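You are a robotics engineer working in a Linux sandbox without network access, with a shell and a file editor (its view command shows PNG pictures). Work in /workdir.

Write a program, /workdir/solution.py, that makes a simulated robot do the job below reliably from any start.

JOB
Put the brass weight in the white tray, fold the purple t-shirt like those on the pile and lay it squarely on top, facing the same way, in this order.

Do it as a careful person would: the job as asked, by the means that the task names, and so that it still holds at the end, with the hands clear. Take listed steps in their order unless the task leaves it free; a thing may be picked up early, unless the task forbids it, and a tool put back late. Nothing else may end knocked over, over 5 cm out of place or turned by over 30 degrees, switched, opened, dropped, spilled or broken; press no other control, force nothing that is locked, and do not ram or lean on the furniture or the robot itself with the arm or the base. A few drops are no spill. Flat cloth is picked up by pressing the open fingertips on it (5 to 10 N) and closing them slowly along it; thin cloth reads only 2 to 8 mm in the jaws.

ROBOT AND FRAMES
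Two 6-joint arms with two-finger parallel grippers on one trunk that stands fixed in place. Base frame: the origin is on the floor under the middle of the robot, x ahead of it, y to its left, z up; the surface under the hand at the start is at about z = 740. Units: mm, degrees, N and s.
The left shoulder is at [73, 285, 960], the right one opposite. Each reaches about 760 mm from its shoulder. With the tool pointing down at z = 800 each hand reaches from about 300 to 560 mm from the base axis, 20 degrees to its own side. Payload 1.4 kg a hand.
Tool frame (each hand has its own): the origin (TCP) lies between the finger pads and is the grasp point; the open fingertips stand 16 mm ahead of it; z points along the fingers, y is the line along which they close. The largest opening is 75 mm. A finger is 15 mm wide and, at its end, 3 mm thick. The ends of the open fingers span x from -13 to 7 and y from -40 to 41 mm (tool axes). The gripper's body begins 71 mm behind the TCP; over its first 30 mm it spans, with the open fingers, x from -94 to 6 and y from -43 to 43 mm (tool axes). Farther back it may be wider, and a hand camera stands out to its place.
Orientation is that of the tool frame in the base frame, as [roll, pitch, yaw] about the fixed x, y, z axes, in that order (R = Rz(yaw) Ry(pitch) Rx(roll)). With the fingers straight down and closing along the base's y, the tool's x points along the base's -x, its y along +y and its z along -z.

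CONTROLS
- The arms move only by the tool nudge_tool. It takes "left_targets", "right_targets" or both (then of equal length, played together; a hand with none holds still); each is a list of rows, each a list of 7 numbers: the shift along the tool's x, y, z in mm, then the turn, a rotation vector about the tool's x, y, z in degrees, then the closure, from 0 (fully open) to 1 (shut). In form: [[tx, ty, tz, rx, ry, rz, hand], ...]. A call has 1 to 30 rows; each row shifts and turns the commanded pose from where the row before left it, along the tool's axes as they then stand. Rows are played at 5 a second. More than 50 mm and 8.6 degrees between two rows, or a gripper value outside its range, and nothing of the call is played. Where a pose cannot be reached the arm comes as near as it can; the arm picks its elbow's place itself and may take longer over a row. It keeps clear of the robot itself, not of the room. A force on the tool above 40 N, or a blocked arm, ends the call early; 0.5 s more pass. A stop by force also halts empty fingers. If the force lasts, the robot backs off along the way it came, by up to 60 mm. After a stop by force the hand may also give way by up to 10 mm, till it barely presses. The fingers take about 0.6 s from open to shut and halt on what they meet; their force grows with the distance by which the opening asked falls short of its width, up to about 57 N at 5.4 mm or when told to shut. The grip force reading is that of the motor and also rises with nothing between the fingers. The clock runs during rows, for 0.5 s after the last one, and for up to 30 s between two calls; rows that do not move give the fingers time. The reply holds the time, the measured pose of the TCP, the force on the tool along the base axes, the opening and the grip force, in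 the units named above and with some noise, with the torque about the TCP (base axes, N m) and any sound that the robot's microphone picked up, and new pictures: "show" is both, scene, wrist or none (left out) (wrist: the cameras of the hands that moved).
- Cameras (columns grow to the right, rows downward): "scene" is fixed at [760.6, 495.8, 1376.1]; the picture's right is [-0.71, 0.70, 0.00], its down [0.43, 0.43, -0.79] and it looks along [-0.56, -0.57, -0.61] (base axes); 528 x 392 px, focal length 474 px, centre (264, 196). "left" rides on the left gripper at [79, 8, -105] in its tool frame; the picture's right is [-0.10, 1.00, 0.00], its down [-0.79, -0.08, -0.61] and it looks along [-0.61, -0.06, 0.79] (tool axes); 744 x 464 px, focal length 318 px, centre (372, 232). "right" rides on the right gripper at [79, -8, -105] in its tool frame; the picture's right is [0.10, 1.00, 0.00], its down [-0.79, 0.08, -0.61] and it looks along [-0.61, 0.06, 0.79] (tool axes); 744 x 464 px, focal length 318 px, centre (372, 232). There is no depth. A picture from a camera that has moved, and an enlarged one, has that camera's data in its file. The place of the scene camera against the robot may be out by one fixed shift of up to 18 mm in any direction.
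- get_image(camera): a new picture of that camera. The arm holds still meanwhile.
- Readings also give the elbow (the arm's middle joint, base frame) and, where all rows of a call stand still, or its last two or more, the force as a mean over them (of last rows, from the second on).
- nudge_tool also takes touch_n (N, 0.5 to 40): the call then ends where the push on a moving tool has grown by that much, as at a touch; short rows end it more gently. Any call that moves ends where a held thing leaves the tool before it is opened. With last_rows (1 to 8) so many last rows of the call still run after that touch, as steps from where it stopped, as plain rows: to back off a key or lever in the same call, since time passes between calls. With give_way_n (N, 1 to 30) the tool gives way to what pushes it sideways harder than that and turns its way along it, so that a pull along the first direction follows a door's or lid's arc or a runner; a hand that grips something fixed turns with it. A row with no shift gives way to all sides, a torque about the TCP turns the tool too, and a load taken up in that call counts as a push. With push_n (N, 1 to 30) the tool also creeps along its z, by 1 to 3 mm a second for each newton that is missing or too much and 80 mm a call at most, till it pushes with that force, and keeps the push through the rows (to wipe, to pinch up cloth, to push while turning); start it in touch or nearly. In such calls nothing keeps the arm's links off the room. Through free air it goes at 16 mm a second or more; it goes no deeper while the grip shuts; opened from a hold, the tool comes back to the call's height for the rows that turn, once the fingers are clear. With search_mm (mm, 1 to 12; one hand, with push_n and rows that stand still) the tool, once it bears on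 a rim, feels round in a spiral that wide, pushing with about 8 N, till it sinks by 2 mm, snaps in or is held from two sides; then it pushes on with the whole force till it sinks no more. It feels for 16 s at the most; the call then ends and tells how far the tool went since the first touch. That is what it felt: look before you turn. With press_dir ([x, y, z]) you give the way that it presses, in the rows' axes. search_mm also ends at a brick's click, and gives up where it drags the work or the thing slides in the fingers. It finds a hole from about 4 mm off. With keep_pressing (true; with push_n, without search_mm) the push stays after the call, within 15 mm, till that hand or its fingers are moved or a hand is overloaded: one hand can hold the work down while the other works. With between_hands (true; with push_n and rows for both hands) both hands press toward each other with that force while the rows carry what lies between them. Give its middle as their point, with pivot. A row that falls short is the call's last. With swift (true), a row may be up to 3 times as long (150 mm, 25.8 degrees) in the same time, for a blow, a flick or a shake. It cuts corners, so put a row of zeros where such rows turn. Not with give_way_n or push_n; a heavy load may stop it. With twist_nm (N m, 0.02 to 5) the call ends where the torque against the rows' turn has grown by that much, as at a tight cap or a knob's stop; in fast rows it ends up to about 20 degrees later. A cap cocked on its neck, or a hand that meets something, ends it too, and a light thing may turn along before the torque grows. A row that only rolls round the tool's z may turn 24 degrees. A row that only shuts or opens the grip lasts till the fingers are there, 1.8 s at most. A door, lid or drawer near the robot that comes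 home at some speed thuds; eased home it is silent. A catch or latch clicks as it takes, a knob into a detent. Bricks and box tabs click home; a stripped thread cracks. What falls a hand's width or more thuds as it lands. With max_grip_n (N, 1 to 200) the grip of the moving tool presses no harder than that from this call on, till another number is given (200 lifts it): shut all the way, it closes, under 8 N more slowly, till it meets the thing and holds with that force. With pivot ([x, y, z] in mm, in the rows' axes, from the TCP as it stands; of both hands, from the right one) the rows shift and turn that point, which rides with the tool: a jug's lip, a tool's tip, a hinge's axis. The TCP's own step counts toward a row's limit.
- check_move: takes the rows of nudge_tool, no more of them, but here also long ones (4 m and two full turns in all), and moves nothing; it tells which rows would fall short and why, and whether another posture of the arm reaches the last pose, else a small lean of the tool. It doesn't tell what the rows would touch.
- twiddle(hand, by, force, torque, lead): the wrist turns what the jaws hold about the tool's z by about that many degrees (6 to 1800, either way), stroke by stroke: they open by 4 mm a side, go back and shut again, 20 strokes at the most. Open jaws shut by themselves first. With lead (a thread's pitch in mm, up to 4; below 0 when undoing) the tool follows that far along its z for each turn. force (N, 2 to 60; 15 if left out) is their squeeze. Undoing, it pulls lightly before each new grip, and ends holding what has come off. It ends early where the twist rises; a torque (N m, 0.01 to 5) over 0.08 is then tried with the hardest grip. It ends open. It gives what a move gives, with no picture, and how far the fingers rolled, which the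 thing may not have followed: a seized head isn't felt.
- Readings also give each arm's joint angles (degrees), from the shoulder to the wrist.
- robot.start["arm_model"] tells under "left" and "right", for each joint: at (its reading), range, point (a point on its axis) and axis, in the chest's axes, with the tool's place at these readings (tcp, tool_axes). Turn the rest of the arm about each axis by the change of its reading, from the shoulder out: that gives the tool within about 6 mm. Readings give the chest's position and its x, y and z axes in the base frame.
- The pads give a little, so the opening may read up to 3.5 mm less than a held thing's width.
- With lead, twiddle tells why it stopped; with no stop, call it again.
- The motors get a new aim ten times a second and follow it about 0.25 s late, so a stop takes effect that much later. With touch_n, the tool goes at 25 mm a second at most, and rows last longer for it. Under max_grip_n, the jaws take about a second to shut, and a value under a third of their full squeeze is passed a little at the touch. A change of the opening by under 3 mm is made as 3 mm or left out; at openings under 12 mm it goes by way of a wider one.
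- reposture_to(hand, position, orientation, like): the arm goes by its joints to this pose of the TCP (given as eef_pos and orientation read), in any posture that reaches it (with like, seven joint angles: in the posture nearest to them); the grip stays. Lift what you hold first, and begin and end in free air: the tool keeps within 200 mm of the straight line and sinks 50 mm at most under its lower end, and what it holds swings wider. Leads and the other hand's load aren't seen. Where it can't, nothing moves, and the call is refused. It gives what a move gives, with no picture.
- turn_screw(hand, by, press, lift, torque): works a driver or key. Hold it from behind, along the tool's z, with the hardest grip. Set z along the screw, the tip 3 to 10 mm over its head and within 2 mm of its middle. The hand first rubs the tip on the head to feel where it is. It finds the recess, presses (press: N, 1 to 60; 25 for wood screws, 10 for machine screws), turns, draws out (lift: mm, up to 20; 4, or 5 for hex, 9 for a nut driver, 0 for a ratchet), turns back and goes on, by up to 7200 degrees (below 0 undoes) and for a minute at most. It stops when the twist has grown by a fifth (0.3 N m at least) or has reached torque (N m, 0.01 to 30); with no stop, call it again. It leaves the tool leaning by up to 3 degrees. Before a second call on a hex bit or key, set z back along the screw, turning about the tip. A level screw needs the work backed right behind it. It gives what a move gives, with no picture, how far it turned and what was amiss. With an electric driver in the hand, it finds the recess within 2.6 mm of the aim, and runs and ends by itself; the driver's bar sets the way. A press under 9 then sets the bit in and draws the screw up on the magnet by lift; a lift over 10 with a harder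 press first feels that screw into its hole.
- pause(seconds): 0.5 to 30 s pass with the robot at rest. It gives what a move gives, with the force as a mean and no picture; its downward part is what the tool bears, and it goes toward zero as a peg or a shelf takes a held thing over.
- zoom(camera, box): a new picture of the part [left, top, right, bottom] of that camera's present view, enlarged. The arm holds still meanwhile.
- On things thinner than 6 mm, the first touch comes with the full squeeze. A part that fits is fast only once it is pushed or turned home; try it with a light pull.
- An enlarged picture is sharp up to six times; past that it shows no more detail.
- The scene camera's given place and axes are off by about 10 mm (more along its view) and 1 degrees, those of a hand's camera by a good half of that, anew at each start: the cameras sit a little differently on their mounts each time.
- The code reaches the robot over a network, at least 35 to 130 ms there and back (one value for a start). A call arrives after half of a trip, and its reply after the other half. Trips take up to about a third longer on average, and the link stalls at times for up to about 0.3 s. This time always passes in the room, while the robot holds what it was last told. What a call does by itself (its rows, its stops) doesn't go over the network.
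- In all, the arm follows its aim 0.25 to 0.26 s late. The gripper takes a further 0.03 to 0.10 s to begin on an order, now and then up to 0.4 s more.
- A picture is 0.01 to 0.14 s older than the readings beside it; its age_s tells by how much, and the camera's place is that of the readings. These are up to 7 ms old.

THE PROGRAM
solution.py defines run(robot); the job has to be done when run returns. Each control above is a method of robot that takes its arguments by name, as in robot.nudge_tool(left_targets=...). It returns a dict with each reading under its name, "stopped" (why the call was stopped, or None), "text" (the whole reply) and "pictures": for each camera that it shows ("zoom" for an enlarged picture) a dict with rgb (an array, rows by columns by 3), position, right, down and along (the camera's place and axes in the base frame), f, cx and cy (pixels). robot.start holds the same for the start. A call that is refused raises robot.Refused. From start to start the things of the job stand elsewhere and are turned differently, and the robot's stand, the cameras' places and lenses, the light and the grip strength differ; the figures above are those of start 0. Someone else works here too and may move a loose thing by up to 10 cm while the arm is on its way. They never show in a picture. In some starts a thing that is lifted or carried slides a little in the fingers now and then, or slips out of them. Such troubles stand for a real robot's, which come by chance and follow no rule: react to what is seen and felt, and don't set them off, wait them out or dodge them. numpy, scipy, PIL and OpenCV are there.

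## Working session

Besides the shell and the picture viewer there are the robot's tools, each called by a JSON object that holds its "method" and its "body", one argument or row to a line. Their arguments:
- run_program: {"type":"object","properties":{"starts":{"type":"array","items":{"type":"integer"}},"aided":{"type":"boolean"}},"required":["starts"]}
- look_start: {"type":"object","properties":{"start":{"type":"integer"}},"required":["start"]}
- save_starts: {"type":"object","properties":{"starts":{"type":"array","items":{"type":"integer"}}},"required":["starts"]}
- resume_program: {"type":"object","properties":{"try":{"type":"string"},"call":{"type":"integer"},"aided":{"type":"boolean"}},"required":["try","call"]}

Start 0 reads:
time: 0.0
left_eef_pos: [273.9, 15.6, 953.6]
left_orientation: [-179.9, 0.6, 179.8]
left_contact_force: [-0.3, 0.6, 1.4]
left_moment: [0.01, 0.0, 0.0]
left_gripper_width: 75.0
left_grip_force: 0.0
left_joint angles: [48.0, 24.5, 0.0, 80.6, 74.4, 90.4, 47.7]
left_elbow: [147.2, 204.0, 1199.9]
right_eef_pos: [354.9, -284.5, 952.1]
right_orientation: [179.5, 0.4, 180.0]
right_contact_force: [0.8, -0.5, -0.3]
right_moment: [-0.02, -0.01, -0.01]
right_gripper_width: 75.0
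right_grip_force: 0.0
right_joint angles: [2.4, 14.6, 0.0, 94.3, 70.6, 89.5, 2.3]
right_elbow: [146.2, -296.1, 1216.1]
chest position: [0.0, -0.0, 960.0]
chest axes: [[1.0, 0.0, 0.0], [0.0, 1.0, 0.0], [0.0, 0.0, 1.0]]
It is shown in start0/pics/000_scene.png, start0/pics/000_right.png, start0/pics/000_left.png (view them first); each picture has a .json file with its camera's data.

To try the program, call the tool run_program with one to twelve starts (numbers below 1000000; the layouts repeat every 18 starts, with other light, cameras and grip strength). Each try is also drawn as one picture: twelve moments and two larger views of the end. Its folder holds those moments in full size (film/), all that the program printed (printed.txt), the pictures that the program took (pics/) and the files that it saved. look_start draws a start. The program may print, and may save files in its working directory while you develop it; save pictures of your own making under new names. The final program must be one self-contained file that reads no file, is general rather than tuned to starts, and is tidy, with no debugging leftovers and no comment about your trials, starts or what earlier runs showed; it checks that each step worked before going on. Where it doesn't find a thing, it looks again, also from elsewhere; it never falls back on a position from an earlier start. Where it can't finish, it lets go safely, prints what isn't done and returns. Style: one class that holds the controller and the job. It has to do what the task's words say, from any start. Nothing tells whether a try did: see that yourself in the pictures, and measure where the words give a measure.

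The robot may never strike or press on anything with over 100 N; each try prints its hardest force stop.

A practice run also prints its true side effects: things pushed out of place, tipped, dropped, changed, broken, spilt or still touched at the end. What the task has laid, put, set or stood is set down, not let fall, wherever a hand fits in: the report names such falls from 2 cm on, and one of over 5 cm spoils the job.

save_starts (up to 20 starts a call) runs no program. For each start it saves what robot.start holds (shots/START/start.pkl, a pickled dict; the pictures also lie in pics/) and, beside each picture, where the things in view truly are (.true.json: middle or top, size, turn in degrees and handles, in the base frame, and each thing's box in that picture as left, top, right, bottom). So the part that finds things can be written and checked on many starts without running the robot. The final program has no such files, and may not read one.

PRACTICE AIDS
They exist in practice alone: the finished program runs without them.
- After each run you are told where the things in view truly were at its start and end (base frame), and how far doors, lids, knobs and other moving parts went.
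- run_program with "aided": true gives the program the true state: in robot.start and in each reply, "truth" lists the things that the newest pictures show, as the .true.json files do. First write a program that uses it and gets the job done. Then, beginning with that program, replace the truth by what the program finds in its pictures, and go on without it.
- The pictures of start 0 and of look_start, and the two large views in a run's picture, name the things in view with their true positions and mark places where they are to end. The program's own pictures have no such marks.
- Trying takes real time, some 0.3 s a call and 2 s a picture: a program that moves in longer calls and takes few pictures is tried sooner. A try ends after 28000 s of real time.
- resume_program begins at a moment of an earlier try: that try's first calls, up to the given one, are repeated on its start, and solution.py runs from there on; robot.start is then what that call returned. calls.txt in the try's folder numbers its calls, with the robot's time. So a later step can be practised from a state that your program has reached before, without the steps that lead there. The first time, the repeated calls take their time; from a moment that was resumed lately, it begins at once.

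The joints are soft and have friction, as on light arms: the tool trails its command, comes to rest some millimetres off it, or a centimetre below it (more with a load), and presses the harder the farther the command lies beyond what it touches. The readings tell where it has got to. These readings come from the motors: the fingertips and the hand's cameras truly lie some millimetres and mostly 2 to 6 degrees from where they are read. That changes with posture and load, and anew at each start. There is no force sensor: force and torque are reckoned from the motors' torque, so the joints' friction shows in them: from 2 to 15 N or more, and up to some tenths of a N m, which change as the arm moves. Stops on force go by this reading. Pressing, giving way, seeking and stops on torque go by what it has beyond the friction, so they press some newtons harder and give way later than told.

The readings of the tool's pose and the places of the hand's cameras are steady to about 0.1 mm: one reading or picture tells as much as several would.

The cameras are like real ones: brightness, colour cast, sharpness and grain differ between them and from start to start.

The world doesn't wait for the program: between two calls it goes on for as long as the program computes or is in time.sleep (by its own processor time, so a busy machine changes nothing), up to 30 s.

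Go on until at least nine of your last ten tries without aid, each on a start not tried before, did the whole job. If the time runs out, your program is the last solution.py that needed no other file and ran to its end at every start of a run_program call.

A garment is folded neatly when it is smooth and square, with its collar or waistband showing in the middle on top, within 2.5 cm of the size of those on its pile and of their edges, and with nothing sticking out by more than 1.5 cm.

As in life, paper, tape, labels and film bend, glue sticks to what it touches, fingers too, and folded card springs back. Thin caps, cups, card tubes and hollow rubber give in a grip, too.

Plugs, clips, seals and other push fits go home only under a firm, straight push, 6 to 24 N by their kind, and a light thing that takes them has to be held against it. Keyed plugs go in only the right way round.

```bash
cd /workdir && ls -laR . | head -50 && cat start0/pics/*.json && nproc && python3 -V
```

```text
.:
total 16
drwxr-xr-x  4 agent agent 4096 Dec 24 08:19 .
drwxr-xr-x 22 root  root  4096 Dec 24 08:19 ..
drwxr-xr-x  2 agent agent 4096 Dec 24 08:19 pics
drwxr-xr-x  3 agent agent 4096 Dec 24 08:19 start0

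./pics:
total 8
drwxr-xr-x 2 agent agent 4096 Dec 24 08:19 .
drwxr-xr-x 4 agent agent 4096 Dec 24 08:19 ..

./start0:
total 12
drwxr-xr-x 3 agent agent 4096 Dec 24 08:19 .
drwxr-xr-x 4 agent agent 4096 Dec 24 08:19 ..
drwxr-xr-x 2 agent agent 4096 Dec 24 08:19 pics

./start0/pics:
total 1240
drwxr-xr-x 2 agent agent   4096 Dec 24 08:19 .
drwxr-xr-x 3 agent agent   4096 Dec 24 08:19 ..
-rw-r--r-- 1 agent agent    196 Jan  1  1970 000_left.json
-rw-r--r-- 1 agent agent 425687 Jan  1  1970 000_left.png
-rw-r--r-- 1 agent agent    196 Jan  1  1970 000_right.json
-rw-r--r-- 1 agent agent 506381 Jan  1  1970 000_right.png
-rw-r--r-- 1 agent agent    195 Jan  1  1970 000_scene.json
-rw-r--r-- 1 agent agent 312377 Jan  1  1970 000_scene.png
{"position": [193.6, 22.9, 1057.0], "right": [0.1007, 0.9949, -0.002], "down": [0.7799, -0.0777, 0.6211], "along": [0.6178, -0.0641, -0.7837], "f": 318.5, "cx": 372.0, "cy": 232.0, "age_s": 0.046}{"position": [275.4, -293.1, 1055.9], "right": [-0.0988, 0.995, 0.0078], "down": [0.7824, 0.0729, 0.6185], "along": [0.6148, 0.0673, -0.7858], "f": 318.5, "cx": 372.0, "cy": 232.0, "age_s": 0.026}{"position": [760.6, 495.8, 1376.1], "right": [-0.7126, 0.7016, 0.0], "down": [0.427, 0.4337, -0.7935], "along": [-0.5567, -0.5654, -0.6086], "f": 474.1, "cx": 264.0, "cy": 196.0, "age_s": 0.096}2
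Python 3.13.15
```

View /workdir/start0/pics/000_scene.png

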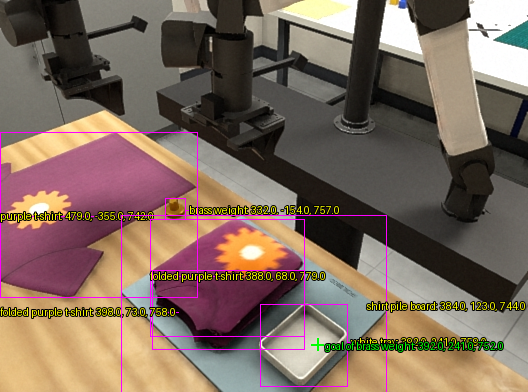

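View /workdir/start0/pics/000_right.png

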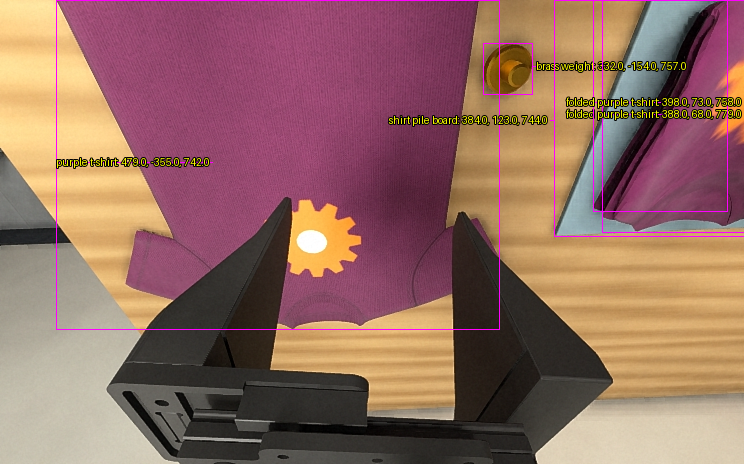

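View /workdir/start0/pics/000_left.png

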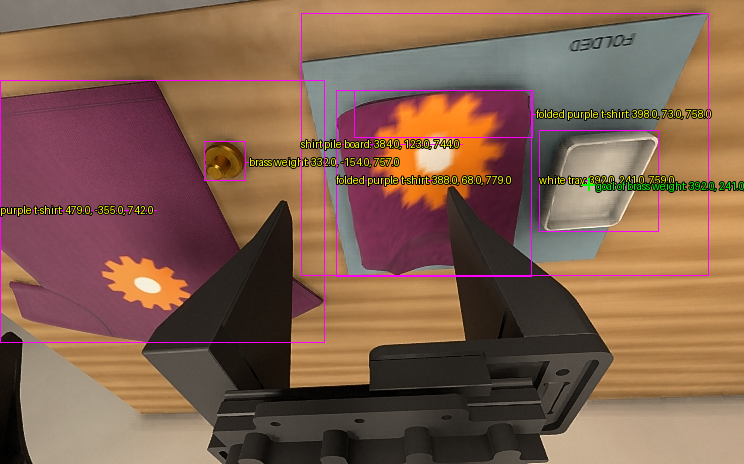

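{"method": "save_starts", "body": {
  "starts": [0,1,2,3,4,5,6,7,8,9,10,11,12,13,14,15,16,17]
}}

```text
shots/0: start.pkl, pics/000_scene.true.json, pics/000_right.true.json, pics/000_left.true.json
shots/1: start.pkl, pics/000_scene.true.json, pics/000_right.true.json, pics/000_left.true.json
shots/2: start.pkl, pics/000_scene.true.json, pics/000_right.true.json, pics/000_left.true.json
shots/3: start.pkl, pics/000_scene.true.json, pics/000_right.true.json, pics/000_left.true.json
shots/4: start.pkl, pics/000_scene.true.json, pics/000_right.true.json, pics/000_left.true.json
shots/5: start.pkl, pics/000_scene.true.json, pics/000_right.true.json, pics/000_left.true.json
shots/6: start.pkl, pics/000_scene.true.json, pics/000_right.true.json, pics/000_left.true.json
shots/7: start.pkl, pics/000_scene.true.json, pics/000_right.true.json, pics/000_left.true.json
shots/8: start.pkl, pics/000_scene.true.json, pics/000_right.true.json, pics/000_left.true.json
shots/9: start.pkl, pics/000_scene.true.json, pics/000_right.true.json, pics/000_left.true.json
shots/10: start.pkl, pics/000_scene.true.json, pics/000_right.true.json, pics/000_left.true.json
shots/11: start.pkl, pics/000_scene.true.json, pics/000_right.true.json, pics/000_left.true.json
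shots/12: start.pkl, pics/000_scene.true.json, pics/000_right.true.json, pics/000_left.true.json
shots/13: start.pkl, pics/000_scene.true.json, pics/000_right.true.json, pics/000_left.true.json
shots/14: start.pkl, pics/000_scene.true.json, pics/000_right.true.json, pics/000_left.true.json
shots/15: start.pkl, pics/000_scene.true.json, pics/000_right.true.json, pics/000_left.true.json
shots/16: start.pkl, pics/000_scene.true.json, pics/000_right.true.json, pics/000_left.true.json
shots/17: start.pkl, pics/000_scene.true.json, pics/000_right.true.json, pics/000_left.true.json
```

```bash
cd /workdir && cat shots/0/pics/000_left.true.json; echo; cat shots/0/pics/000_scene.true.json; echo; python3 -c "
import pickle
s=pickle.load(open('shots/0/start.pkl','rb'))
for k,v in s.items():
    if k=='pictures':
        for c,p in v.items(): print(c,{a:(b if a!='rgb' else b.shape) for a,b in p.items()})
    else: print(k,repr(v))
"; pip list 2>/dev/null
```

```text
{"time_s": 0.0, "things": [{"name": "brass weight", "centre": [332.0, -154.0, 757.0], "size": [40.0, 40.0, 34.0], "yaw": 71.0, "tilt": 0, "foot_top_z": [740.0, 774.0], "box": [204, 141, 245, 180]}, {"name": "white tray", "top": [392.0, 241.0, 752.0], "size": [74.0, 98.0], "yaw": 90.0}, {"name": "purple t-shirt", "centre": [479.0, -355.0, 742.0], "corners": [[248.0, -188.0, 742.0], [248.0, -521.0, 742.0], [594.0, -607.0, 743.0], [594.0, -103.0, 743.0]], "top_z": 748.0, "own_corners": [[248.0, -188.0, 742.0], [248.0, -521.0, 742.0], [594.0, -607.0, 743.0], [594.0, -103.0, 743.0]], "lies_open": 1.0, "neck": [682.0, -355.0, 742.0], "box": [0, 80, 324, 342]}, {"name": "folded purple t-shirt", "centre": [388.0, 68.0, 779.0], "size": [189.0, 229.0, 21.0], "yaw": -88.0, "tilt": 0, "foot_top_z": [769.0, 790.0], "box": [336, 90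, 531, 276]}, {"name": "folded purple t-shirt", "centre": [398.0, 73.0, 758.0], "size": [189.0, 229.0, 21.0], "yaw": -91.0, "tilt": 0, "foot_top_z": [746.0, 770.0], "box": [354, 90, 532, 137]}, {"name": "shirt pile board", "centre": [384.0, 123.0, 744.0], "size": [340.0, 280.0, 8.0], "yaw": -90.0, "tilt": 0, "foot_top_z": [740.0, 748.0], "box": [301, 13, 708, 275]}, {"name": "white tray", "centre": [392.0, 241.0, 759.0], "size": [85.0, 110.0, 22.0], "yaw": -90.0, "tilt": 0, "foot_top_z": [748.0, 770.0], "box": [539, 130, 658, 231]}]}
{"time_s": 0.0, "things": [{"name": "brass weight", "centre": [332.0, -154.0, 757.0], "size": [40.0, 40.0, 34.0], "yaw": 71.0, "tilt": 0, "foot_top_z": [740.0, 774.0], "box": [165, 198, 185, 219]}, {"name": "white tray", "top": [392.0, 241.0, 752.0], "size": [74.0, 98.0], "yaw": 90.0}, {"name": "purple t-shirt", "centre": [479.0, -355.0, 742.0], "corners": [[248.0, -188.0, 742.0], [248.0, -521.0, 742.0], [594.0, -607.0, 743.0], [594.0, -103.0, 743.0]], "top_z": 748.0, "own_corners": [[248.0, -188.0, 742.0], [248.0, -521.0, 742.0], [594.0, -607.0, 743.0], [594.0, -103.0, 743.0]], "lies_open": 1.0, "neck": [682.0, -355.0, 742.0], "box": [0, 132, 197, 297]}, {"name": "folded purple t-shirt", "centre": [388.0, 68.0, 779.0], "size": [189.0, 229.0, 21.0], "yaw": -88.0, "tilt": 0, "foot_top_z": [769.0, 790.0], "box": [150, 219, 304, 336]}, {"name": "folded purple t-shirt", "centre": [398.0, 73.0, 758.0], "size": [189.0, 229.0, 21.0], "yaw": -91.0, "tilt": 0, "foot_top_z": [746.0, 770.0], "box": [152, 270, 304, 349]}, {"name": "shirt pile board", "centre": [384.0, 123.0, 744.0], "size": [340.0, 280.0, 8.0], "yaw": -90.0, "tilt": 0, "foot_top_z": [740.0, 748.0], "box": [121, 215, 386, 392]}, {"name": "white tray", "centre": [392.0, 241.0, 759.0], "size":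 [85.0, 110.0, 22.0], "yaw": -90.0, "tilt": 0, "foot_top_z": [748.0, 770.0], "box": [260, 304, 347, 386]}]}
stopped None
text 'time: 0.0\nleft_eef_pos: [273.9, 15.6, 953.6]\nleft_orientation: [-179.9, 0.6, 179.8]\nleft_contact_force: [-0.3, 0.6, 1.4]\nleft_moment: [0.01, 0.0, 0.0]\nleft_gripper_width: 75.0\nleft_grip_force: 0.0\nleft_joint angles: [48.0, 24.5, 0.0, 80.6, 74.4, 90.4, 47.7]\nleft_elbow: [147.2, 204.0, 1199.9]\nright_eef_pos: [354.9, -284.5, 952.1]\nright_orientation: [179.5, 0.4, 180.0]\nright_contact_force: [0.8, -0.5, -0.3]\nright_moment: [-0.02, -0.01, -0.01]\nright_gripper_width: 75.0\nright_grip_force: 0.0\nright_joint angles: [2.4, 14.6, 0.0, 94.3, 70.6, 89.5, 2.3]\nright_elbow: [146.2, -296.1, 1216.1]\nchest position: [0.0, -0.0, 960.0]\nchest axes: [[1.0, 0.0, 0.0], [0.0, 1.0, 0.0], [0.0, 0.0, 1.0]]'
time 0.0
left_eef_pos [273.9, 15.6, 953.6]
left_orientation [-179.9, 0.6, 179.8]
left_contact_force [-0.3, 0.6, 1.4]
left_moment [0.01, 0.0, 0.0]
left_gripper_width 75.0
left_grip_force 0.0
left_joint angles [48.0, 24.5, 0.0, 80.6, 74.4, 90.4, 47.7]
left_elbow [147.2, 204.0, 1199.9]
right_eef_pos [354.9, -284.5, 952.1]
right_orientation [179.5, 0.4, 180.0]
right_contact_force [0.8, -0.5, -0.3]
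right_moment [-0.02, -0.01, -0.01]
right_gripper_width 75.0
right_grip_force 0.0
right_joint angles [2.4, 14.6, 0.0, 94.3, 70.6, 89.5, 2.3]
right_elbow [146.2, -296.1, 1216.1]
chest position [0.0, -0.0, 960.0]
chest axes [[1.0, 0.0, 0.0], [0.0, 1.0, 0.0], [0.0, 0.0, 1.0]]
scene {'position': array([ 760.6,  495.8, 1376.1]), 'right': array([-0.7126,  0.7016,  0.    ]), 'down': array([ 0.427 ,  0.4337, -0.7935]), 'along': array([-0.5567, -0.5654, -0.6086]), 'f': 474.1, 'cx': 264.0, 'cy': 196.0, 'age_s': 0.096, 'rgb': (392, 528, 3)}
right {'position': array([ 275.4, -293.1, 1055.9]), 'right': array([-0.0988,  0.995 ,  0.0078]), 'down': array([0.7824, 0.0729, 0.6185]), 'along': array([ 0.6148,  0.0673, -0.7858]), 'f': 318.5, 'cx': 372.0, 'cy': 232.0, 'age_s': 0.026, 'rgb': (464, 744, 3)}
left {'position': array([ 193.6,   22.9, 1057. ]), 'right': array([ 0.1007,  0.9949, -0.002 ]), 'down': array([ 0.7799, -0.0777,  0.6211]), 'along': array([ 0.6178, -0.0641, -0.7837]), 'f': 318.5, 'cx': 372.0, 'cy': 232.0, 'age_s': 0.046, 'rgb': (464, 744, 3)}
arm_model {'left': {'at': [47.96, 24.53, 0.0, 80.56, 74.41, 90.36, 47.71], 'range': [[-148.0, 173.0], [-88.0, 118.0], [0.0, 0.0], [2.0, 175.0], [-88.0, 88.0], [2.0, 178.0], [-118.0, 118.0]], 'point': [[60.0, 300.0, -40.9], [73.4, 285.1, 0.0], [73.4, 285.1, 0.0], [146.8, 203.7, 240.2], [315.6, 16.5, 234.3], [342.5, -13.3, 160.7], [316.5, 15.9, 125.0]], 'axis': [[0.0, 0.0, -1.0], [0.7427, 0.6697, 0.0], [0.0, 0.0, 0.0], [0.7427, 0.6697, 0.0], [0.7427, 0.6697, 0.0], [0.6696, -0.7426, 0.0088], [-0.0105, 0.0024, 0.9999]], 'slides': [False, False, False, False, False, False, False], 'tcp': [273.8, 15.8, -6.4], 'tool_axes': [[-0.9999, 0.0043, -0.0105], [0.0043, 1.0, -0.0023], [0.0105, -0.0024, -0.9999]]}, 'right': {'at': [2.35, 14.58, 0.0, 94.35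, 70.65, 89.5, 2.31], 'range': [[-148.0, 173.0], [-88.0, 118.0], [0.0, 0.0], [2.0, 175.0], [-88.0, 88.0], [2.0, 178.0], [-118.0, 118.0]], 'point': [[60.0, -300.0, -40.9], [80.0, -299.2, 0.0], [80.0, -299.2, 0.0], [146.4, -296.4, 255.5], [397.4, -286.1, 232.8], [437.4, -284.5, 159.1], [398.2, -285.8, 123.5]], 'axis': [[0.0, 0.0, 1.0], [-0.041, 0.9992, 0.0], [0.0, 0.0, 0.0], [-0.041, 0.9992, 0.0], [-0.041, 0.9992, 0.0], [-0.9991, -0.041, -0.0075], [0.0071, 0.0091, -0.9999]], 'slides': [False, False, False, False, False, False, False], 'tcp': [355.1, -284.6, -7.8], 'tool_axes': [[-1.0, -0.0007, -0.0071], [-0.0008, 1.0, 0.0091], [0.0071, 0.0091, -0.9999]]}}
```

```bash
cd /workdir && mkdir -p dev && cat > dev/mont.py <<'E'
import pickle,numpy as np,cv2
for cam in ['scene','left','right']:
    ims=[]
    for i in range(18):
        s=pickle.load(open(f'shots/{i}/start.pkl','rb'))
        im=s['pictures'][cam]['rgb'][:,:,::-1].copy()
        im=cv2.resize(im,(480,int(480*im.shape[0]/im.shape[1])),interpolation=cv2.INTER_AREA)
        cv2.putText(im,str(i),(5,25),0,0.9,(0,255,0),2)
        ims.append(im)
    ims+= [ims[0]*0]*2
    cv2.imwrite(f'dev/m_{cam}.png',np.vstack([np.hstack(ims[r*4:r*4+4]) for r in range(5)]))
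E
python3 dev/mont.py; python3 - <<'E'
import json
for i in range(18):
    d={}
    for c in ['scene','left','right']:
        t=json.load(open(f'/workdir/shots/{i}/pics/000_{c}.true.json'))
        t=t if isinstance(t,list) else t.get('things',t)
        for o in t:
            d[json.dumps({k:v for k,v in o.items() if k not in('box',)})]=1
    print(i)
    for k in d: print('   ',k)
E
```

```text
0
    {"name": "brass weight", "centre": [332.0, -154.0, 757.0], "size": [40.0, 40.0, 34.0], "yaw": 71.0, "tilt": 0, "foot_top_z": [740.0, 774.0]}
    {"name": "white tray", "top": [392.0, 241.0, 752.0], "size": [74.0, 98.0], "yaw": 90.0}
    {"name": "purple t-shirt", "centre": [479.0, -355.0, 742.0], "corners": [[248.0, -188.0, 742.0], [248.0, -521.0, 742.0], [594.0, -607.0, 743.0], [594.0, -103.0, 743.0]], "top_z": 748.0, "own_corners": [[248.0, -188.0, 742.0], [248.0, -521.0, 742.0], [594.0, -607.0, 743.0], [594.0, -103.0, 743.0]], "lies_open": 1.0, "neck": [682.0, -355.0, 742.0]}
    {"name": "folded purple t-shirt", "centre": [388.0, 68.0, 779.0], "size": [189.0, 229.0, 21.0], "yaw": -88.0, "tilt": 0, "foot_top_z": [769.0, 790.0]}
    {"name": "folded purple t-shirt", "centre": [398.0, 73.0, 758.0], "size": [189.0, 229.0, 21.0], "yaw": -91.0, "tilt": 0, "foot_top_z": [746.0, 770.0]}
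    {"name": "shirt pile board", "centre": [384.0, 123.0, 744.0], "size": [340.0, 280.0, 8.0], "yaw": -90.0, "tilt": 0, "foot_top_z": [740.0, 748.0]}
    {"name": "white tray", "centre": [392.0, 241.0, 759.0], "size": [85.0, 110.0, 22.0], "yaw": -90.0, "tilt": 0, "foot_top_z": [748.0, 770.0]}
1
    {"name": "brass weight", "centre": [311.0, -43.0, 757.0], "size": [40.0, 40.0, 34.0], "yaw": 118.0, "tilt": 0, "foot_top_z": [740.0, 774.0]}
    {"name": "white tray", "top": [374.0, 333.0, 752.0], "size": [74.0, 98.0], "yaw": 102.0}
    {"name": "purple t-shirt", "centre": [429.0, -255.0, 742.0], "corners": [[198.0, -88.0, 742.0], [198.0, -421.0, 742.0], [544.0, -507.0, 743.0], [544.0, -3.0, 743.0]], "top_z": 748.0, "own_corners": [[198.0, -88.0, 742.0], [198.0, -421.0, 742.0], [544.0, -507.0, 743.0], [544.0, -3.0, 743.0]], "lies_open": 1.0, "neck": [632.0, -255.0, 742.0]}
    {"name": "folded purple t-shirt", "centre": [403.0, 163.0, 779.0], "size": [189.0, 229.0, 21.0], "yaw": -77.0, "tilt": 0, "foot_top_z": [769.0, 790.0]}
    {"name": "folded purple t-shirt", "centre": [414.0, 176.0, 758.0], "size": [189.0, 229.0, 21.0], "yaw": -80.0, "tilt": 0, "foot_top_z": [746.0, 770.0]}
    {"name": "shirt pile board", "centre": [389.0, 216.0, 744.0], "size": [340.0, 280.0, 8.0], "yaw": -78.0, "tilt": 0, "foot_top_z": [740.0, 748.0]}
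    {"name": "white tray", "centre": [374.0, 333.0, 759.0], "size": [85.0, 110.0, 22.0], "yaw": -78.0, "tilt": 0, "foot_top_z": [748.0, 770.0]}
2
    {"name": "brass weight", "centre": [299.0, -107.0, 757.0], "size": [40.0, 40.0, 34.0], "yaw": 85.0, "tilt": 0, "foot_top_z": [740.0, 774.0]}
    {"name": "white tray", "top": [378.0, 251.0, 752.0], "size": [74.0, 98.0], "yaw": 90.0}
    {"name": "purple t-shirt", "centre": [479.0, -305.0, 742.0], "corners": [[248.0, -138.0, 742.0], [248.0, -471.0, 742.0], [594.0, -557.0, 743.0], [594.0, -53.0, 743.0]], "top_z": 748.0, "own_corners": [[248.0, -138.0, 742.0], [248.0, -471.0, 742.0], [594.0, -557.0, 743.0], [594.0, -53.0, 743.0]], "lies_open": 1.0, "neck": [682.0, -305.0, 742.0]}
    {"name": "folded purple t-shirt", "centre": [373.0, 79.0, 779.0], "size": [189.0, 229.0, 21.0], "yaw": -88.0, "tilt": 0, "foot_top_z": [769.0, 790.0]}
    {"name": "folded purple t-shirt", "centre": [383.0, 83.0, 758.0], "size": [189.0, 229.0, 21.0], "yaw": -91.0, "tilt": 0, "foot_top_z": [746.0, 770.0]}
    {"name": "shirt pile board", "centre": [370.0, 133.0, 744.0], "size": [340.0, 280.0, 8.0], "yaw": -90.0, "tilt": 0, "foot_top_z": [740.0, 748.0]}
    {"name": "white tray", "centre": [378.0, 251.0, 759.0], "size": [85.0, 110.0, 22.0], "yaw": -90.0, "tilt": 0, "foot_top_z": [748.0, 770.0]}
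3
    {"name": "brass weight", "centre": [297.0, -169.0, 757.0], "size": [40.0, 40.0, 34.0], "yaw": 67.0, "tilt": 0, "foot_top_z": [740.0, 774.0]}
    {"name": "white tray", "top": [501.0, 200.0, 752.0], "size": [74.0, 98.0], "yaw": 93.0}
    {"name": "purple t-shirt", "centre": [530.0, -405.0, 742.0], "corners": [[298.0, -238.0, 742.0], [298.0, -571.0, 742.0], [644.0, -657.0, 743.0], [644.0, -152.0, 743.0]], "top_z": 748.0, "own_corners": [[298.0, -238.0, 742.0], [298.0, -571.0, 742.0], [644.0, -657.0, 743.0], [644.0, -152.0, 743.0]], "lies_open": 1.0, "neck": [732.0, -405.0, 742.0]}
    {"name": "folded purple t-shirt", "centre": [505.0, 27.0, 779.0], "size": [189.0, 229.0, 21.0], "yaw": -86.0, "tilt": 0, "foot_top_z": [769.0, 790.0]}
    {"name": "folded purple t-shirt", "centre": [517.0, 34.0, 758.0], "size": [189.0, 229.0, 21.0], "yaw": -88.0, "tilt": 0, "foot_top_z": [746.0, 770.0]}
    {"name": "shirt pile board", "centre": [499.0, 82.0, 744.0], "size": [340.0, 280.0, 8.0], "yaw": -87.0, "tilt": 0, "foot_top_z": [740.0, 748.0]}
    {"name": "white tray", "centre": [501.0, 200.0, 759.0], "size": [85.0, 110.0, 22.0], "yaw": -87.0, "tilt": 0, "foot_top_z": [748.0, 770.0]}
4
    {"name": "brass weight", "centre": [471.0, -148.0, 757.0], "size": [40.0, 40.0, 34.0], "yaw": 90.0, "tilt": 0, "foot_top_z": [740.0, 774.0]}
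    {"name": "white tray", "top": [526.0, 241.0, 752.0], "size": [74.0, 98.0], "yaw": 83.0}
    {"name": "purple t-shirt", "centre": [579.0, -355.0, 742.0], "corners": [[348.0, -188.0, 742.0], [348.0, -521.0, 742.0], [694.0, -607.0, 743.0], [694.0, -103.0, 743.0]], "top_z": 748.0, "own_corners": [[348.0, -188.0, 742.0], [348.0, -521.0, 742.0], [694.0, -607.0, 743.0], [694.0, -103.0, 743.0]], "lies_open": 1.0, "neck": [782.0, -355.0, 742.0]}
    {"name": "folded purple t-shirt", "centre": [499.0, 71.0, 779.0], "size": [189.0, 229.0, 21.0], "yaw": -96.0, "tilt": 0, "foot_top_z": [769.0, 790.0]}
    {"name": "folded purple t-shirt", "centre": [509.0, 68.0, 758.0], "size": [189.0, 229.0, 21.0], "yaw": -99.0, "tilt": 0, "foot_top_z": [746.0, 770.0]}
    {"name": "shirt pile board", "centre": [503.0, 125.0, 744.0], "size": [340.0, 280.0, 8.0], "yaw": -97.0, "tilt": 0, "foot_top_z": [740.0, 748.0]}
    {"name": "white tray", "centre": [526.0, 241.0, 759.0], "size": [85.0, 110.0, 22.0], "yaw": -97.0, "tilt": 0, "foot_top_z": [748.0, 770.0]}
5
    {"name": "brass weight", "centre": [386.0, -4.0, 757.0], "size": [40.0, 40.0, 34.0], "yaw": 71.0, "tilt": 0, "foot_top_z": [740.0, 774.0]}
    {"name": "white tray", "top": [494.0, 400.0, 752.0], "size": [74.0, 98.0], "yaw": 86.0}
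    {"name": "purple t-shirt", "centre": [579.0, -205.0, 742.0], "corners": [[348.0, -38.0, 742.0], [348.0, -371.0, 742.0], [694.0, -457.0, 743.0], [694.0, 48.0, 743.0]], "top_z": 748.0, "own_corners": [[348.0, -38.0, 742.0], [348.0, -371.0, 742.0], [694.0, -457.0, 743.0], [694.0, 48.0, 743.0]], "lies_open": 1.0, "neck": [782.0, -205.0, 742.0]}
    {"name": "folded purple t-shirt", "centre": [476.0, 228.0, 779.0], "size": [189.0, 229.0, 21.0], "yaw": -93.0, "tilt": 0, "foot_top_z": [769.0, 790.0]}
    {"name": "folded purple t-shirt", "centre": [486.0, 228.0, 758.0], "size": [189.0, 229.0, 21.0], "yaw": -96.0, "tilt": 0, "foot_top_z": [746.0, 770.0]}
    {"name": "shirt pile board", "centre": [477.0, 283.0, 744.0], "size": [340.0, 280.0, 8.0], "yaw": -94.0, "tilt": 0, "foot_top_z": [740.0, 748.0]}
    {"name": "white tray", "centre": [494.0, 400.0, 759.0], "size": [85.0, 110.0, 22.0], "yaw": -94.0, "tilt": 0, "foot_top_z": [748.0, 770.0]}
6
    {"name": "brass weight", "centre": [300.0, -155.0, 757.0], "size": [40.0, 40.0, 34.0], "yaw": 108.0, "tilt": 0, "foot_top_z": [740.0, 774.0]}
    {"name": "white tray", "top": [461.0, 235.0, 752.0], "size": [74.0, 98.0], "yaw": 93.0}
    {"name": "purple t-shirt", "centre": [479.0, -355.0, 742.0], "corners": [[248.0, -188.0, 742.0], [248.0, -521.0, 742.0], [594.0, -607.0, 743.0], [594.0, -103.0, 743.0]], "top_z": 748.0, "own_corners": [[248.0, -188.0, 742.0], [248.0, -521.0, 742.0], [594.0, -607.0, 743.0], [594.0, -103.0, 743.0]], "lies_open": 1.0, "neck": [682.0, -355.0, 742.0]}
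    {"name": "folded purple t-shirt", "centre": [464.0, 62.0, 779.0], "size": [189.0, 229.0, 21.0], "yaw": -86.0, "tilt": 0, "foot_top_z": [769.0, 790.0]}
    {"name": "folded purple t-shirt", "centre": [477.0, 69.0, 758.0], "size": [189.0, 229.0, 21.0], "yaw": -89.0, "tilt": 0, "foot_top_z": [746.0, 770.0]}
    {"name": "shirt pile board", "centre": [459.0, 117.0, 744.0], "size": [340.0, 280.0, 8.0], "yaw": -87.0, "tilt": 0, "foot_top_z": [740.0, 748.0]}
    {"name": "white tray", "centre": [461.0, 235.0, 759.0], "size": [85.0, 110.0, 22.0], "yaw": -87.0, "tilt": 0, "foot_top_z": [748.0, 770.0]}
7
    {"name": "brass weight", "centre": [277.0, -24.0, 757.0], "size": [40.0, 40.0, 34.0], "yaw": 107.0, "tilt": 0, "foot_top_z": [740.0, 774.0]}
    {"name": "white tray", "top": [347.0, 320.0, 752.0], "size": [74.0, 98.0], "yaw": 90.0}
    {"name": "purple t-shirt", "centre": [429.0, -255.0, 742.0], "corners": [[198.0, -88.0, 742.0], [198.0, -421.0, 742.0], [544.0, -507.0, 743.0], [544.0, -3.0, 743.0]], "top_z": 748.0, "own_corners": [[198.0, -88.0, 742.0], [198.0, -421.0, 742.0], [544.0, -507.0, 743.0], [544.0, -3.0, 743.0]], "lies_open": 1.0, "neck": [632.0, -255.0, 742.0]}
    {"name": "folded purple t-shirt", "centre": [344.0, 147.0, 779.0], "size": [189.0, 229.0, 21.0], "yaw": -88.0, "tilt": 0, "foot_top_z": [769.0, 790.0]}
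    {"name": "folded purple t-shirt", "centre": [354.0, 152.0, 758.0], "size": [189.0, 229.0, 21.0], "yaw": -91.0, "tilt": 0, "foot_top_z": [746.0, 770.0]}
    {"name": "shirt pile board", "centre": [340.0, 202.0, 744.0], "size": [340.0, 280.0, 8.0], "yaw": -90.0, "tilt": 0, "foot_top_z": [740.0, 748.0]}
    {"name": "white tray", "centre": [347.0, 320.0, 759.0], "size": [85.0, 110.0, 22.0], "yaw": -90.0, "tilt": 0, "foot_top_z": [748.0, 770.0]}
8
    {"name": "brass weight", "centre": [363.0, -15.0, 757.0], "size": [40.0, 40.0, 34.0], "yaw": 79.0, "tilt": 0, "foot_top_z": [740.0, 774.0]}
    {"name": "white tray", "top": [461.0, 329.0, 752.0], "size": [74.0, 98.0], "yaw": 83.0}
    {"name": "purple t-shirt", "centre": [479.0, -255.0, 742.0], "corners": [[248.0, -88.0, 742.0], [248.0, -421.0, 742.0], [594.0, -507.0, 743.0], [594.0, -3.0, 743.0]], "top_z": 748.0, "own_corners": [[248.0, -88.0, 742.0], [248.0, -421.0, 742.0], [594.0, -507.0, 743.0], [594.0, -3.0, 743.0]], "lies_open": 1.0, "neck": [682.0, -255.0, 742.0]}
    {"name": "folded purple t-shirt", "centre": [435.0, 159.0, 779.0], "size": [189.0, 229.0, 21.0], "yaw": -96.0, "tilt": 0, "foot_top_z": [769.0, 790.0]}
    {"name": "folded purple t-shirt", "centre": [445.0, 156.0, 758.0], "size": [189.0, 229.0, 21.0], "yaw": -98.0, "tilt": 0, "foot_top_z": [746.0, 770.0]}
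    {"name": "shirt pile board", "centre": [439.0, 213.0, 744.0], "size": [340.0, 280.0, 8.0], "yaw": -97.0, "tilt": 0, "foot_top_z": [740.0, 748.0]}
    {"name": "white tray", "centre": [461.0, 329.0, 759.0], "size": [85.0, 110.0, 22.0], "yaw": -97.0, "tilt": 0, "foot_top_z": [748.0, 770.0]}
9
    {"name": "brass weight", "centre": [387.0, -109.0, 757.0], "size": [40.0, 40.0, 34.0], "yaw": 84.0, "tilt": 0, "foot_top_z": [740.0, 774.0]}
    {"name": "white tray", "top": [380.0, 245.0, 752.0], "size": [74.0, 98.0], "yaw": 89.0}
    {"name": "purple t-shirt", "centre": [479.0, -305.0, 742.0], "corners": [[248.0, -138.0, 742.0], [248.0, -471.0, 742.0], [594.0, -557.0, 743.0], [594.0, -53.0, 743.0]], "top_z": 748.0, "own_corners": [[248.0, -138.0, 742.0], [248.0, -471.0, 742.0], [594.0, -557.0, 743.0], [594.0, -53.0, 743.0]], "lies_open": 1.0, "neck": [682.0, -305.0, 742.0]}
    {"name": "folded purple t-shirt", "centre": [373.0, 72.0, 779.0], "size": [189.0, 229.0, 21.0], "yaw": -89.0, "tilt": 0, "foot_top_z": [769.0, 790.0]}
    {"name": "folded purple t-shirt", "centre": [383.0, 76.0, 758.0], "size": [189.0, 229.0, 21.0], "yaw": -92.0, "tilt": 0, "foot_top_z": [746.0, 770.0]}
    {"name": "shirt pile board", "centre": [370.0, 127.0, 744.0], "size": [340.0, 280.0, 8.0], "yaw": -91.0, "tilt": 0, "foot_top_z": [740.0, 748.0]}
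    {"name": "white tray", "centre": [380.0, 245.0, 759.0], "size": [85.0, 110.0, 22.0], "yaw": -91.0, "tilt": 0, "foot_top_z": [748.0, 770.0]}
10
    {"name": "brass weight", "centre": [356.0, -101.0, 757.0], "size": [40.0, 40.0, 34.0], "yaw": 79.0, "tilt": 0, "foot_top_z": [740.0, 774.0]}
    {"name": "white tray", "top": [451.0, 268.0, 752.0], "size": [74.0, 98.0], "yaw": 83.0}
    {"name": "purple t-shirt", "centre": [529.0, -305.0, 742.0], "corners": [[298.0, -138.0, 742.0], [298.0, -471.0, 742.0], [644.0, -557.0, 743.0], [644.0, -53.0, 743.0]], "top_z": 748.0, "own_corners": [[298.0, -138.0, 742.0], [298.0, -471.0, 742.0], [644.0, -557.0, 743.0], [644.0, -53.0, 743.0]], "lies_open": 1.0, "neck": [732.0, -305.0, 742.0]}
    {"name": "folded purple t-shirt", "centre": [424.0, 98.0, 779.0], "size": [189.0, 229.0, 21.0], "yaw": -96.0, "tilt": 0, "foot_top_z": [769.0, 790.0]}
    {"name": "folded purple t-shirt", "centre": [434.0, 95.0, 758.0], "size": [189.0, 229.0, 21.0], "yaw": -99.0, "tilt": 0, "foot_top_z": [746.0, 770.0]}
    {"name": "shirt pile board", "centre": [428.0, 152.0, 744.0], "size": [340.0, 280.0, 8.0], "yaw": -97.0, "tilt": 0, "foot_top_z": [740.0, 748.0]}
    {"name": "white tray", "centre": [451.0, 268.0, 759.0], "size": [85.0, 110.0, 22.0], "yaw": -97.0, "tilt": 0, "foot_top_z": [748.0, 770.0]}
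11
    {"name": "brass weight", "centre": [460.0, -69.0, 757.0], "size": [40.0, 40.0, 34.0], "yaw": 61.0, "tilt": 0, "foot_top_z": [740.0, 774.0]}
    {"name": "white tray", "top": [530.0, 293.0, 752.0], "size": [74.0, 98.0], "yaw": 88.0}
    {"name": "purple t-shirt", "centre": [579.0, -305.0, 742.0], "corners": [[348.0, -138.0, 742.0], [348.0, -471.0, 742.0], [694.0, -557.0, 743.0], [694.0, -53.0, 743.0]], "top_z": 748.0, "own_corners": [[348.0, -138.0, 742.0], [348.0, -471.0, 742.0], [694.0, -557.0, 743.0], [694.0, -53.0, 743.0]], "lies_open": 1.0, "neck": [782.0, -305.0, 742.0]}
    {"name": "folded purple t-shirt", "centre": [517.0, 121.0, 779.0], "size": [189.0, 229.0, 21.0], "yaw": -91.0, "tilt": 0, "foot_top_z": [769.0, 790.0]}
    {"name": "folded purple t-shirt", "centre": [527.0, 123.0, 758.0], "size": [189.0, 229.0, 21.0], "yaw": -94.0, "tilt": 0, "foot_top_z": [746.0, 770.0]}
    {"name": "shirt pile board", "centre": [517.0, 176.0, 744.0], "size": [340.0, 280.0, 8.0], "yaw": -92.0, "tilt": 0, "foot_top_z": [740.0, 748.0]}
    {"name": "white tray", "centre": [530.0, 293.0, 759.0], "size": [85.0, 110.0, 22.0], "yaw": -92.0, "tilt": 0, "foot_top_z": [748.0, 770.0]}
12
    {"name": "brass weight", "centre": [353.0, -55.0, 757.0], "size": [40.0, 40.0, 34.0], "yaw": 84.0, "tilt": 0, "foot_top_z": [740.0, 774.0]}
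    {"name": "white tray", "top": [479.0, 350.0, 752.0], "size": [74.0, 98.0], "yaw": 102.0}
    {"name": "purple t-shirt", "centre": [529.0, -255.0, 742.0], "corners": [[298.0, -88.0, 742.0], [298.0, -421.0, 742.0], [644.0, -507.0, 743.0], [644.0, -3.0, 743.0]], "top_z": 748.0, "own_corners": [[298.0, -88.0, 742.0], [298.0, -421.0, 742.0], [644.0, -507.0, 743.0], [644.0, -3.0, 743.0]], "lies_open": 1.0, "neck": [732.0, -255.0, 742.0]}
    {"name": "folded purple t-shirt", "centre": [509.0, 180.0, 779.0], "size": [189.0, 229.0, 21.0], "yaw": -77.0, "tilt": 0, "foot_top_z": [769.0, 790.0]}
    {"name": "folded purple t-shirt", "centre": [519.0, 192.0, 758.0], "size": [189.0, 229.0, 21.0], "yaw": -80.0, "tilt": 0, "foot_top_z": [746.0, 770.0]}
    {"name": "shirt pile board", "centre": [495.0, 233.0, 744.0], "size": [340.0, 280.0, 8.0], "yaw": -78.0, "tilt": 0, "foot_top_z": [740.0, 748.0]}
    {"name": "white tray", "centre": [479.0, 350.0, 759.0], "size": [85.0, 110.0, 22.0], "yaw": -78.0, "tilt": 0, "foot_top_z": [748.0, 770.0]}
13
    {"name": "brass weight", "centre": [324.0, -23.0, 757.0], "size": [40.0, 40.0, 34.0], "yaw": 72.0, "tilt": 0, "foot_top_z": [740.0, 774.0]}
    {"name": "white tray", "top": [469.0, 348.0, 752.0], "size": [74.0, 98.0], "yaw": 84.0}
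    {"name": "purple t-shirt", "centre": [529.0, -255.0, 742.0], "corners": [[298.0, -88.0, 742.0], [298.0, -421.0, 742.0], [644.0, -507.0, 743.0], [644.0, -3.0, 743.0]], "top_z": 748.0, "own_corners": [[298.0, -88.0, 742.0], [298.0, -421.0, 742.0], [644.0, -507.0, 743.0], [644.0, -3.0, 743.0]], "lies_open": 1.0, "neck": [732.0, -255.0, 742.0]}
    {"name": "folded purple t-shirt", "centre": [445.0, 177.0, 779.0], "size": [189.0, 229.0, 21.0], "yaw": -95.0, "tilt": 0, "foot_top_z": [769.0, 790.0]}
    {"name": "folded purple t-shirt", "centre": [455.0, 175.0, 758.0], "size": [189.0, 229.0, 21.0], "yaw": -98.0, "tilt": 0, "foot_top_z": [746.0, 770.0]}
    {"name": "shirt pile board", "centre": [448.0, 231.0, 744.0], "size": [340.0, 280.0, 8.0], "yaw": -96.0, "tilt": 0, "foot_top_z": [740.0, 748.0]}
    {"name": "white tray", "centre": [469.0, 348.0, 759.0], "size": [85.0, 110.0, 22.0], "yaw": -96.0, "tilt": 0, "foot_top_z": [748.0, 770.0]}
14
    {"name": "brass weight", "centre": [244.0, -25.0, 757.0], "size": [40.0, 40.0, 34.0], "yaw": 96.0, "tilt": 0, "foot_top_z": [740.0, 774.0]}
    {"name": "white tray", "top": [434.0, 233.0, 752.0], "size": [74.0, 98.0], "yaw": 98.0}
    {"name": "purple t-shirt", "centre": [479.0, -355.0, 742.0], "corners": [[248.0, -188.0, 742.0], [248.0, -521.0, 742.0], [594.0, -607.0, 743.0], [594.0, -103.0, 743.0]], "top_z": 748.0, "own_corners": [[248.0, -188.0, 742.0], [248.0, -521.0, 742.0], [594.0, -607.0, 743.0], [594.0, -103.0, 743.0]], "lies_open": 1.0, "neck": [682.0, -355.0, 742.0]}
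    {"name": "folded purple t-shirt", "centre": [453.0, 62.0, 779.0], "size": [189.0, 229.0, 21.0], "yaw": -81.0, "tilt": 0, "foot_top_z": [769.0, 790.0]}
    {"name": "folded purple t-shirt", "centre": [464.0, 73.0, 758.0], "size": [189.0, 229.0, 21.0], "yaw": -83.0, "tilt": 0, "foot_top_z": [746.0, 770.0]}
    {"name": "shirt pile board", "centre": [442.0, 115.0, 744.0], "size": [340.0, 280.0, 8.0], "yaw": -82.0, "tilt": 0, "foot_top_z": [740.0, 748.0]}
    {"name": "white tray", "centre": [434.0, 233.0, 759.0], "size": [85.0, 110.0, 22.0], "yaw": -82.0, "tilt": 0, "foot_top_z": [748.0, 770.0]}
15
    {"name": "brass weight", "centre": [334.0, -147.0, 757.0], "size": [40.0, 40.0, 34.0], "yaw": 86.0, "tilt": 0, "foot_top_z": [740.0, 774.0]}
    {"name": "white tray", "top": [420.0, 207.0, 752.0], "size": [74.0, 98.0], "yaw": 95.0}
    {"name": "purple t-shirt", "centre": [529.0, -355.0, 742.0], "corners": [[298.0, -188.0, 742.0], [298.0, -521.0, 742.0], [644.0, -607.0, 743.0], [644.0, -103.0, 743.0]], "top_z": 748.0, "own_corners": [[298.0, -188.0, 742.0], [298.0, -521.0, 742.0], [644.0, -607.0, 743.0], [644.0, -103.0, 743.0]], "lies_open": 1.0, "neck": [732.0, -355.0, 742.0]}
    {"name": "folded purple t-shirt", "centre": [429.0, 34.0, 779.0], "size": [189.0, 229.0, 21.0], "yaw": -84.0, "tilt": 0, "foot_top_z": [769.0, 790.0]}
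    {"name": "folded purple t-shirt", "centre": [441.0, 43.0, 758.0], "size": [189.0, 229.0, 21.0], "yaw": -87.0, "tilt": 0, "foot_top_z": [746.0, 770.0]}
    {"name": "shirt pile board", "centre": [422.0, 88.0, 744.0], "size": [340.0, 280.0, 8.0], "yaw": -85.0, "tilt": 0, "foot_top_z": [740.0, 748.0]}
    {"name": "white tray", "centre": [420.0, 207.0, 759.0], "size": [85.0, 110.0, 22.0], "yaw": -85.0, "tilt": 0, "foot_top_z": [748.0, 770.0]}
16
    {"name": "brass weight", "centre": [306.0, -137.0, 757.0], "size": [40.0, 40.0, 34.0], "yaw": 93.0, "tilt": 0, "foot_top_z": [740.0, 774.0]}
    {"name": "white tray", "top": [413.0, 226.0, 752.0], "size": [74.0, 98.0], "yaw": 80.0}
    {"name": "purple t-shirt", "centre": [479.0, -355.0, 742.0], "corners": [[248.0, -188.0, 742.0], [248.0, -521.0, 742.0], [594.0, -607.0, 743.0], [594.0, -103.0, 743.0]], "top_z": 748.0, "own_corners": [[248.0, -188.0, 742.0], [248.0, -521.0, 742.0], [594.0, -607.0, 743.0], [594.0, -103.0, 743.0]], "lies_open": 1.0, "neck": [682.0, -355.0, 742.0]}
    {"name": "folded purple t-shirt", "centre": [377.0, 57.0, 779.0], "size": [189.0, 229.0, 21.0], "yaw": -99.0, "tilt": 0, "foot_top_z": [769.0, 790.0]}
    {"name": "folded purple t-shirt", "centre": [387.0, 53.0, 758.0], "size": [189.0, 229.0, 21.0], "yaw": -101.0, "tilt": 0, "foot_top_z": [746.0, 770.0]}
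    {"name": "shirt pile board", "centre": [384.0, 111.0, 744.0], "size": [340.0, 280.0, 8.0], "yaw": -100.0, "tilt": 0, "foot_top_z": [740.0, 748.0]}
    {"name": "white tray", "centre": [413.0, 226.0, 759.0], "size": [85.0, 110.0, 22.0], "yaw": -100.0, "tilt": 0, "foot_top_z": [748.0, 770.0]}
17
    {"name": "brass weight", "centre": [349.0, -38.0, 757.0], "size": [40.0, 40.0, 34.0], "yaw": 117.0, "tilt": 0, "foot_top_z": [740.0, 774.0]}
    {"name": "white tray", "top": [416.0, 316.0, 752.0], "size": [74.0, 98.0], "yaw": 80.0}
    {"name": "purple t-shirt", "centre": [479.0, -255.0, 742.0], "corners": [[248.0, -88.0, 742.0], [248.0, -421.0, 742.0], [594.0, -507.0, 743.0], [594.0, -2.0, 743.0]], "top_z": 748.0, "own_corners": [[248.0, -88.0, 742.0], [248.0, -421.0, 742.0], [594.0, -507.0, 743.0], [594.0, -2.0, 743.0]], "lies_open": 1.0, "neck": [682.0, -255.0, 742.0]}
    {"name": "folded purple t-shirt", "centre": [379.0, 147.0, 779.0], "size": [189.0, 229.0, 21.0], "yaw": -99.0, "tilt": 0, "foot_top_z": [769.0, 790.0]}
    {"name": "folded purple t-shirt", "centre": [389.0, 144.0, 758.0], "size": [189.0, 229.0, 21.0], "yaw": -102.0, "tilt": 0, "foot_top_z": [746.0, 770.0]}
    {"name": "shirt pile board", "centre": [386.0, 201.0, 744.0], "size": [340.0, 280.0, 8.0], "yaw": -100.0, "tilt": 0, "foot_top_z": [740.0, 748.0]}
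    {"name": "white tray", "centre": [416.0, 316.0, 759.0], "size": [85.0, 110.0, 22.0], "yaw": -100.0, "tilt": 0, "foot_top_z": [748.0, 770.0]}
```

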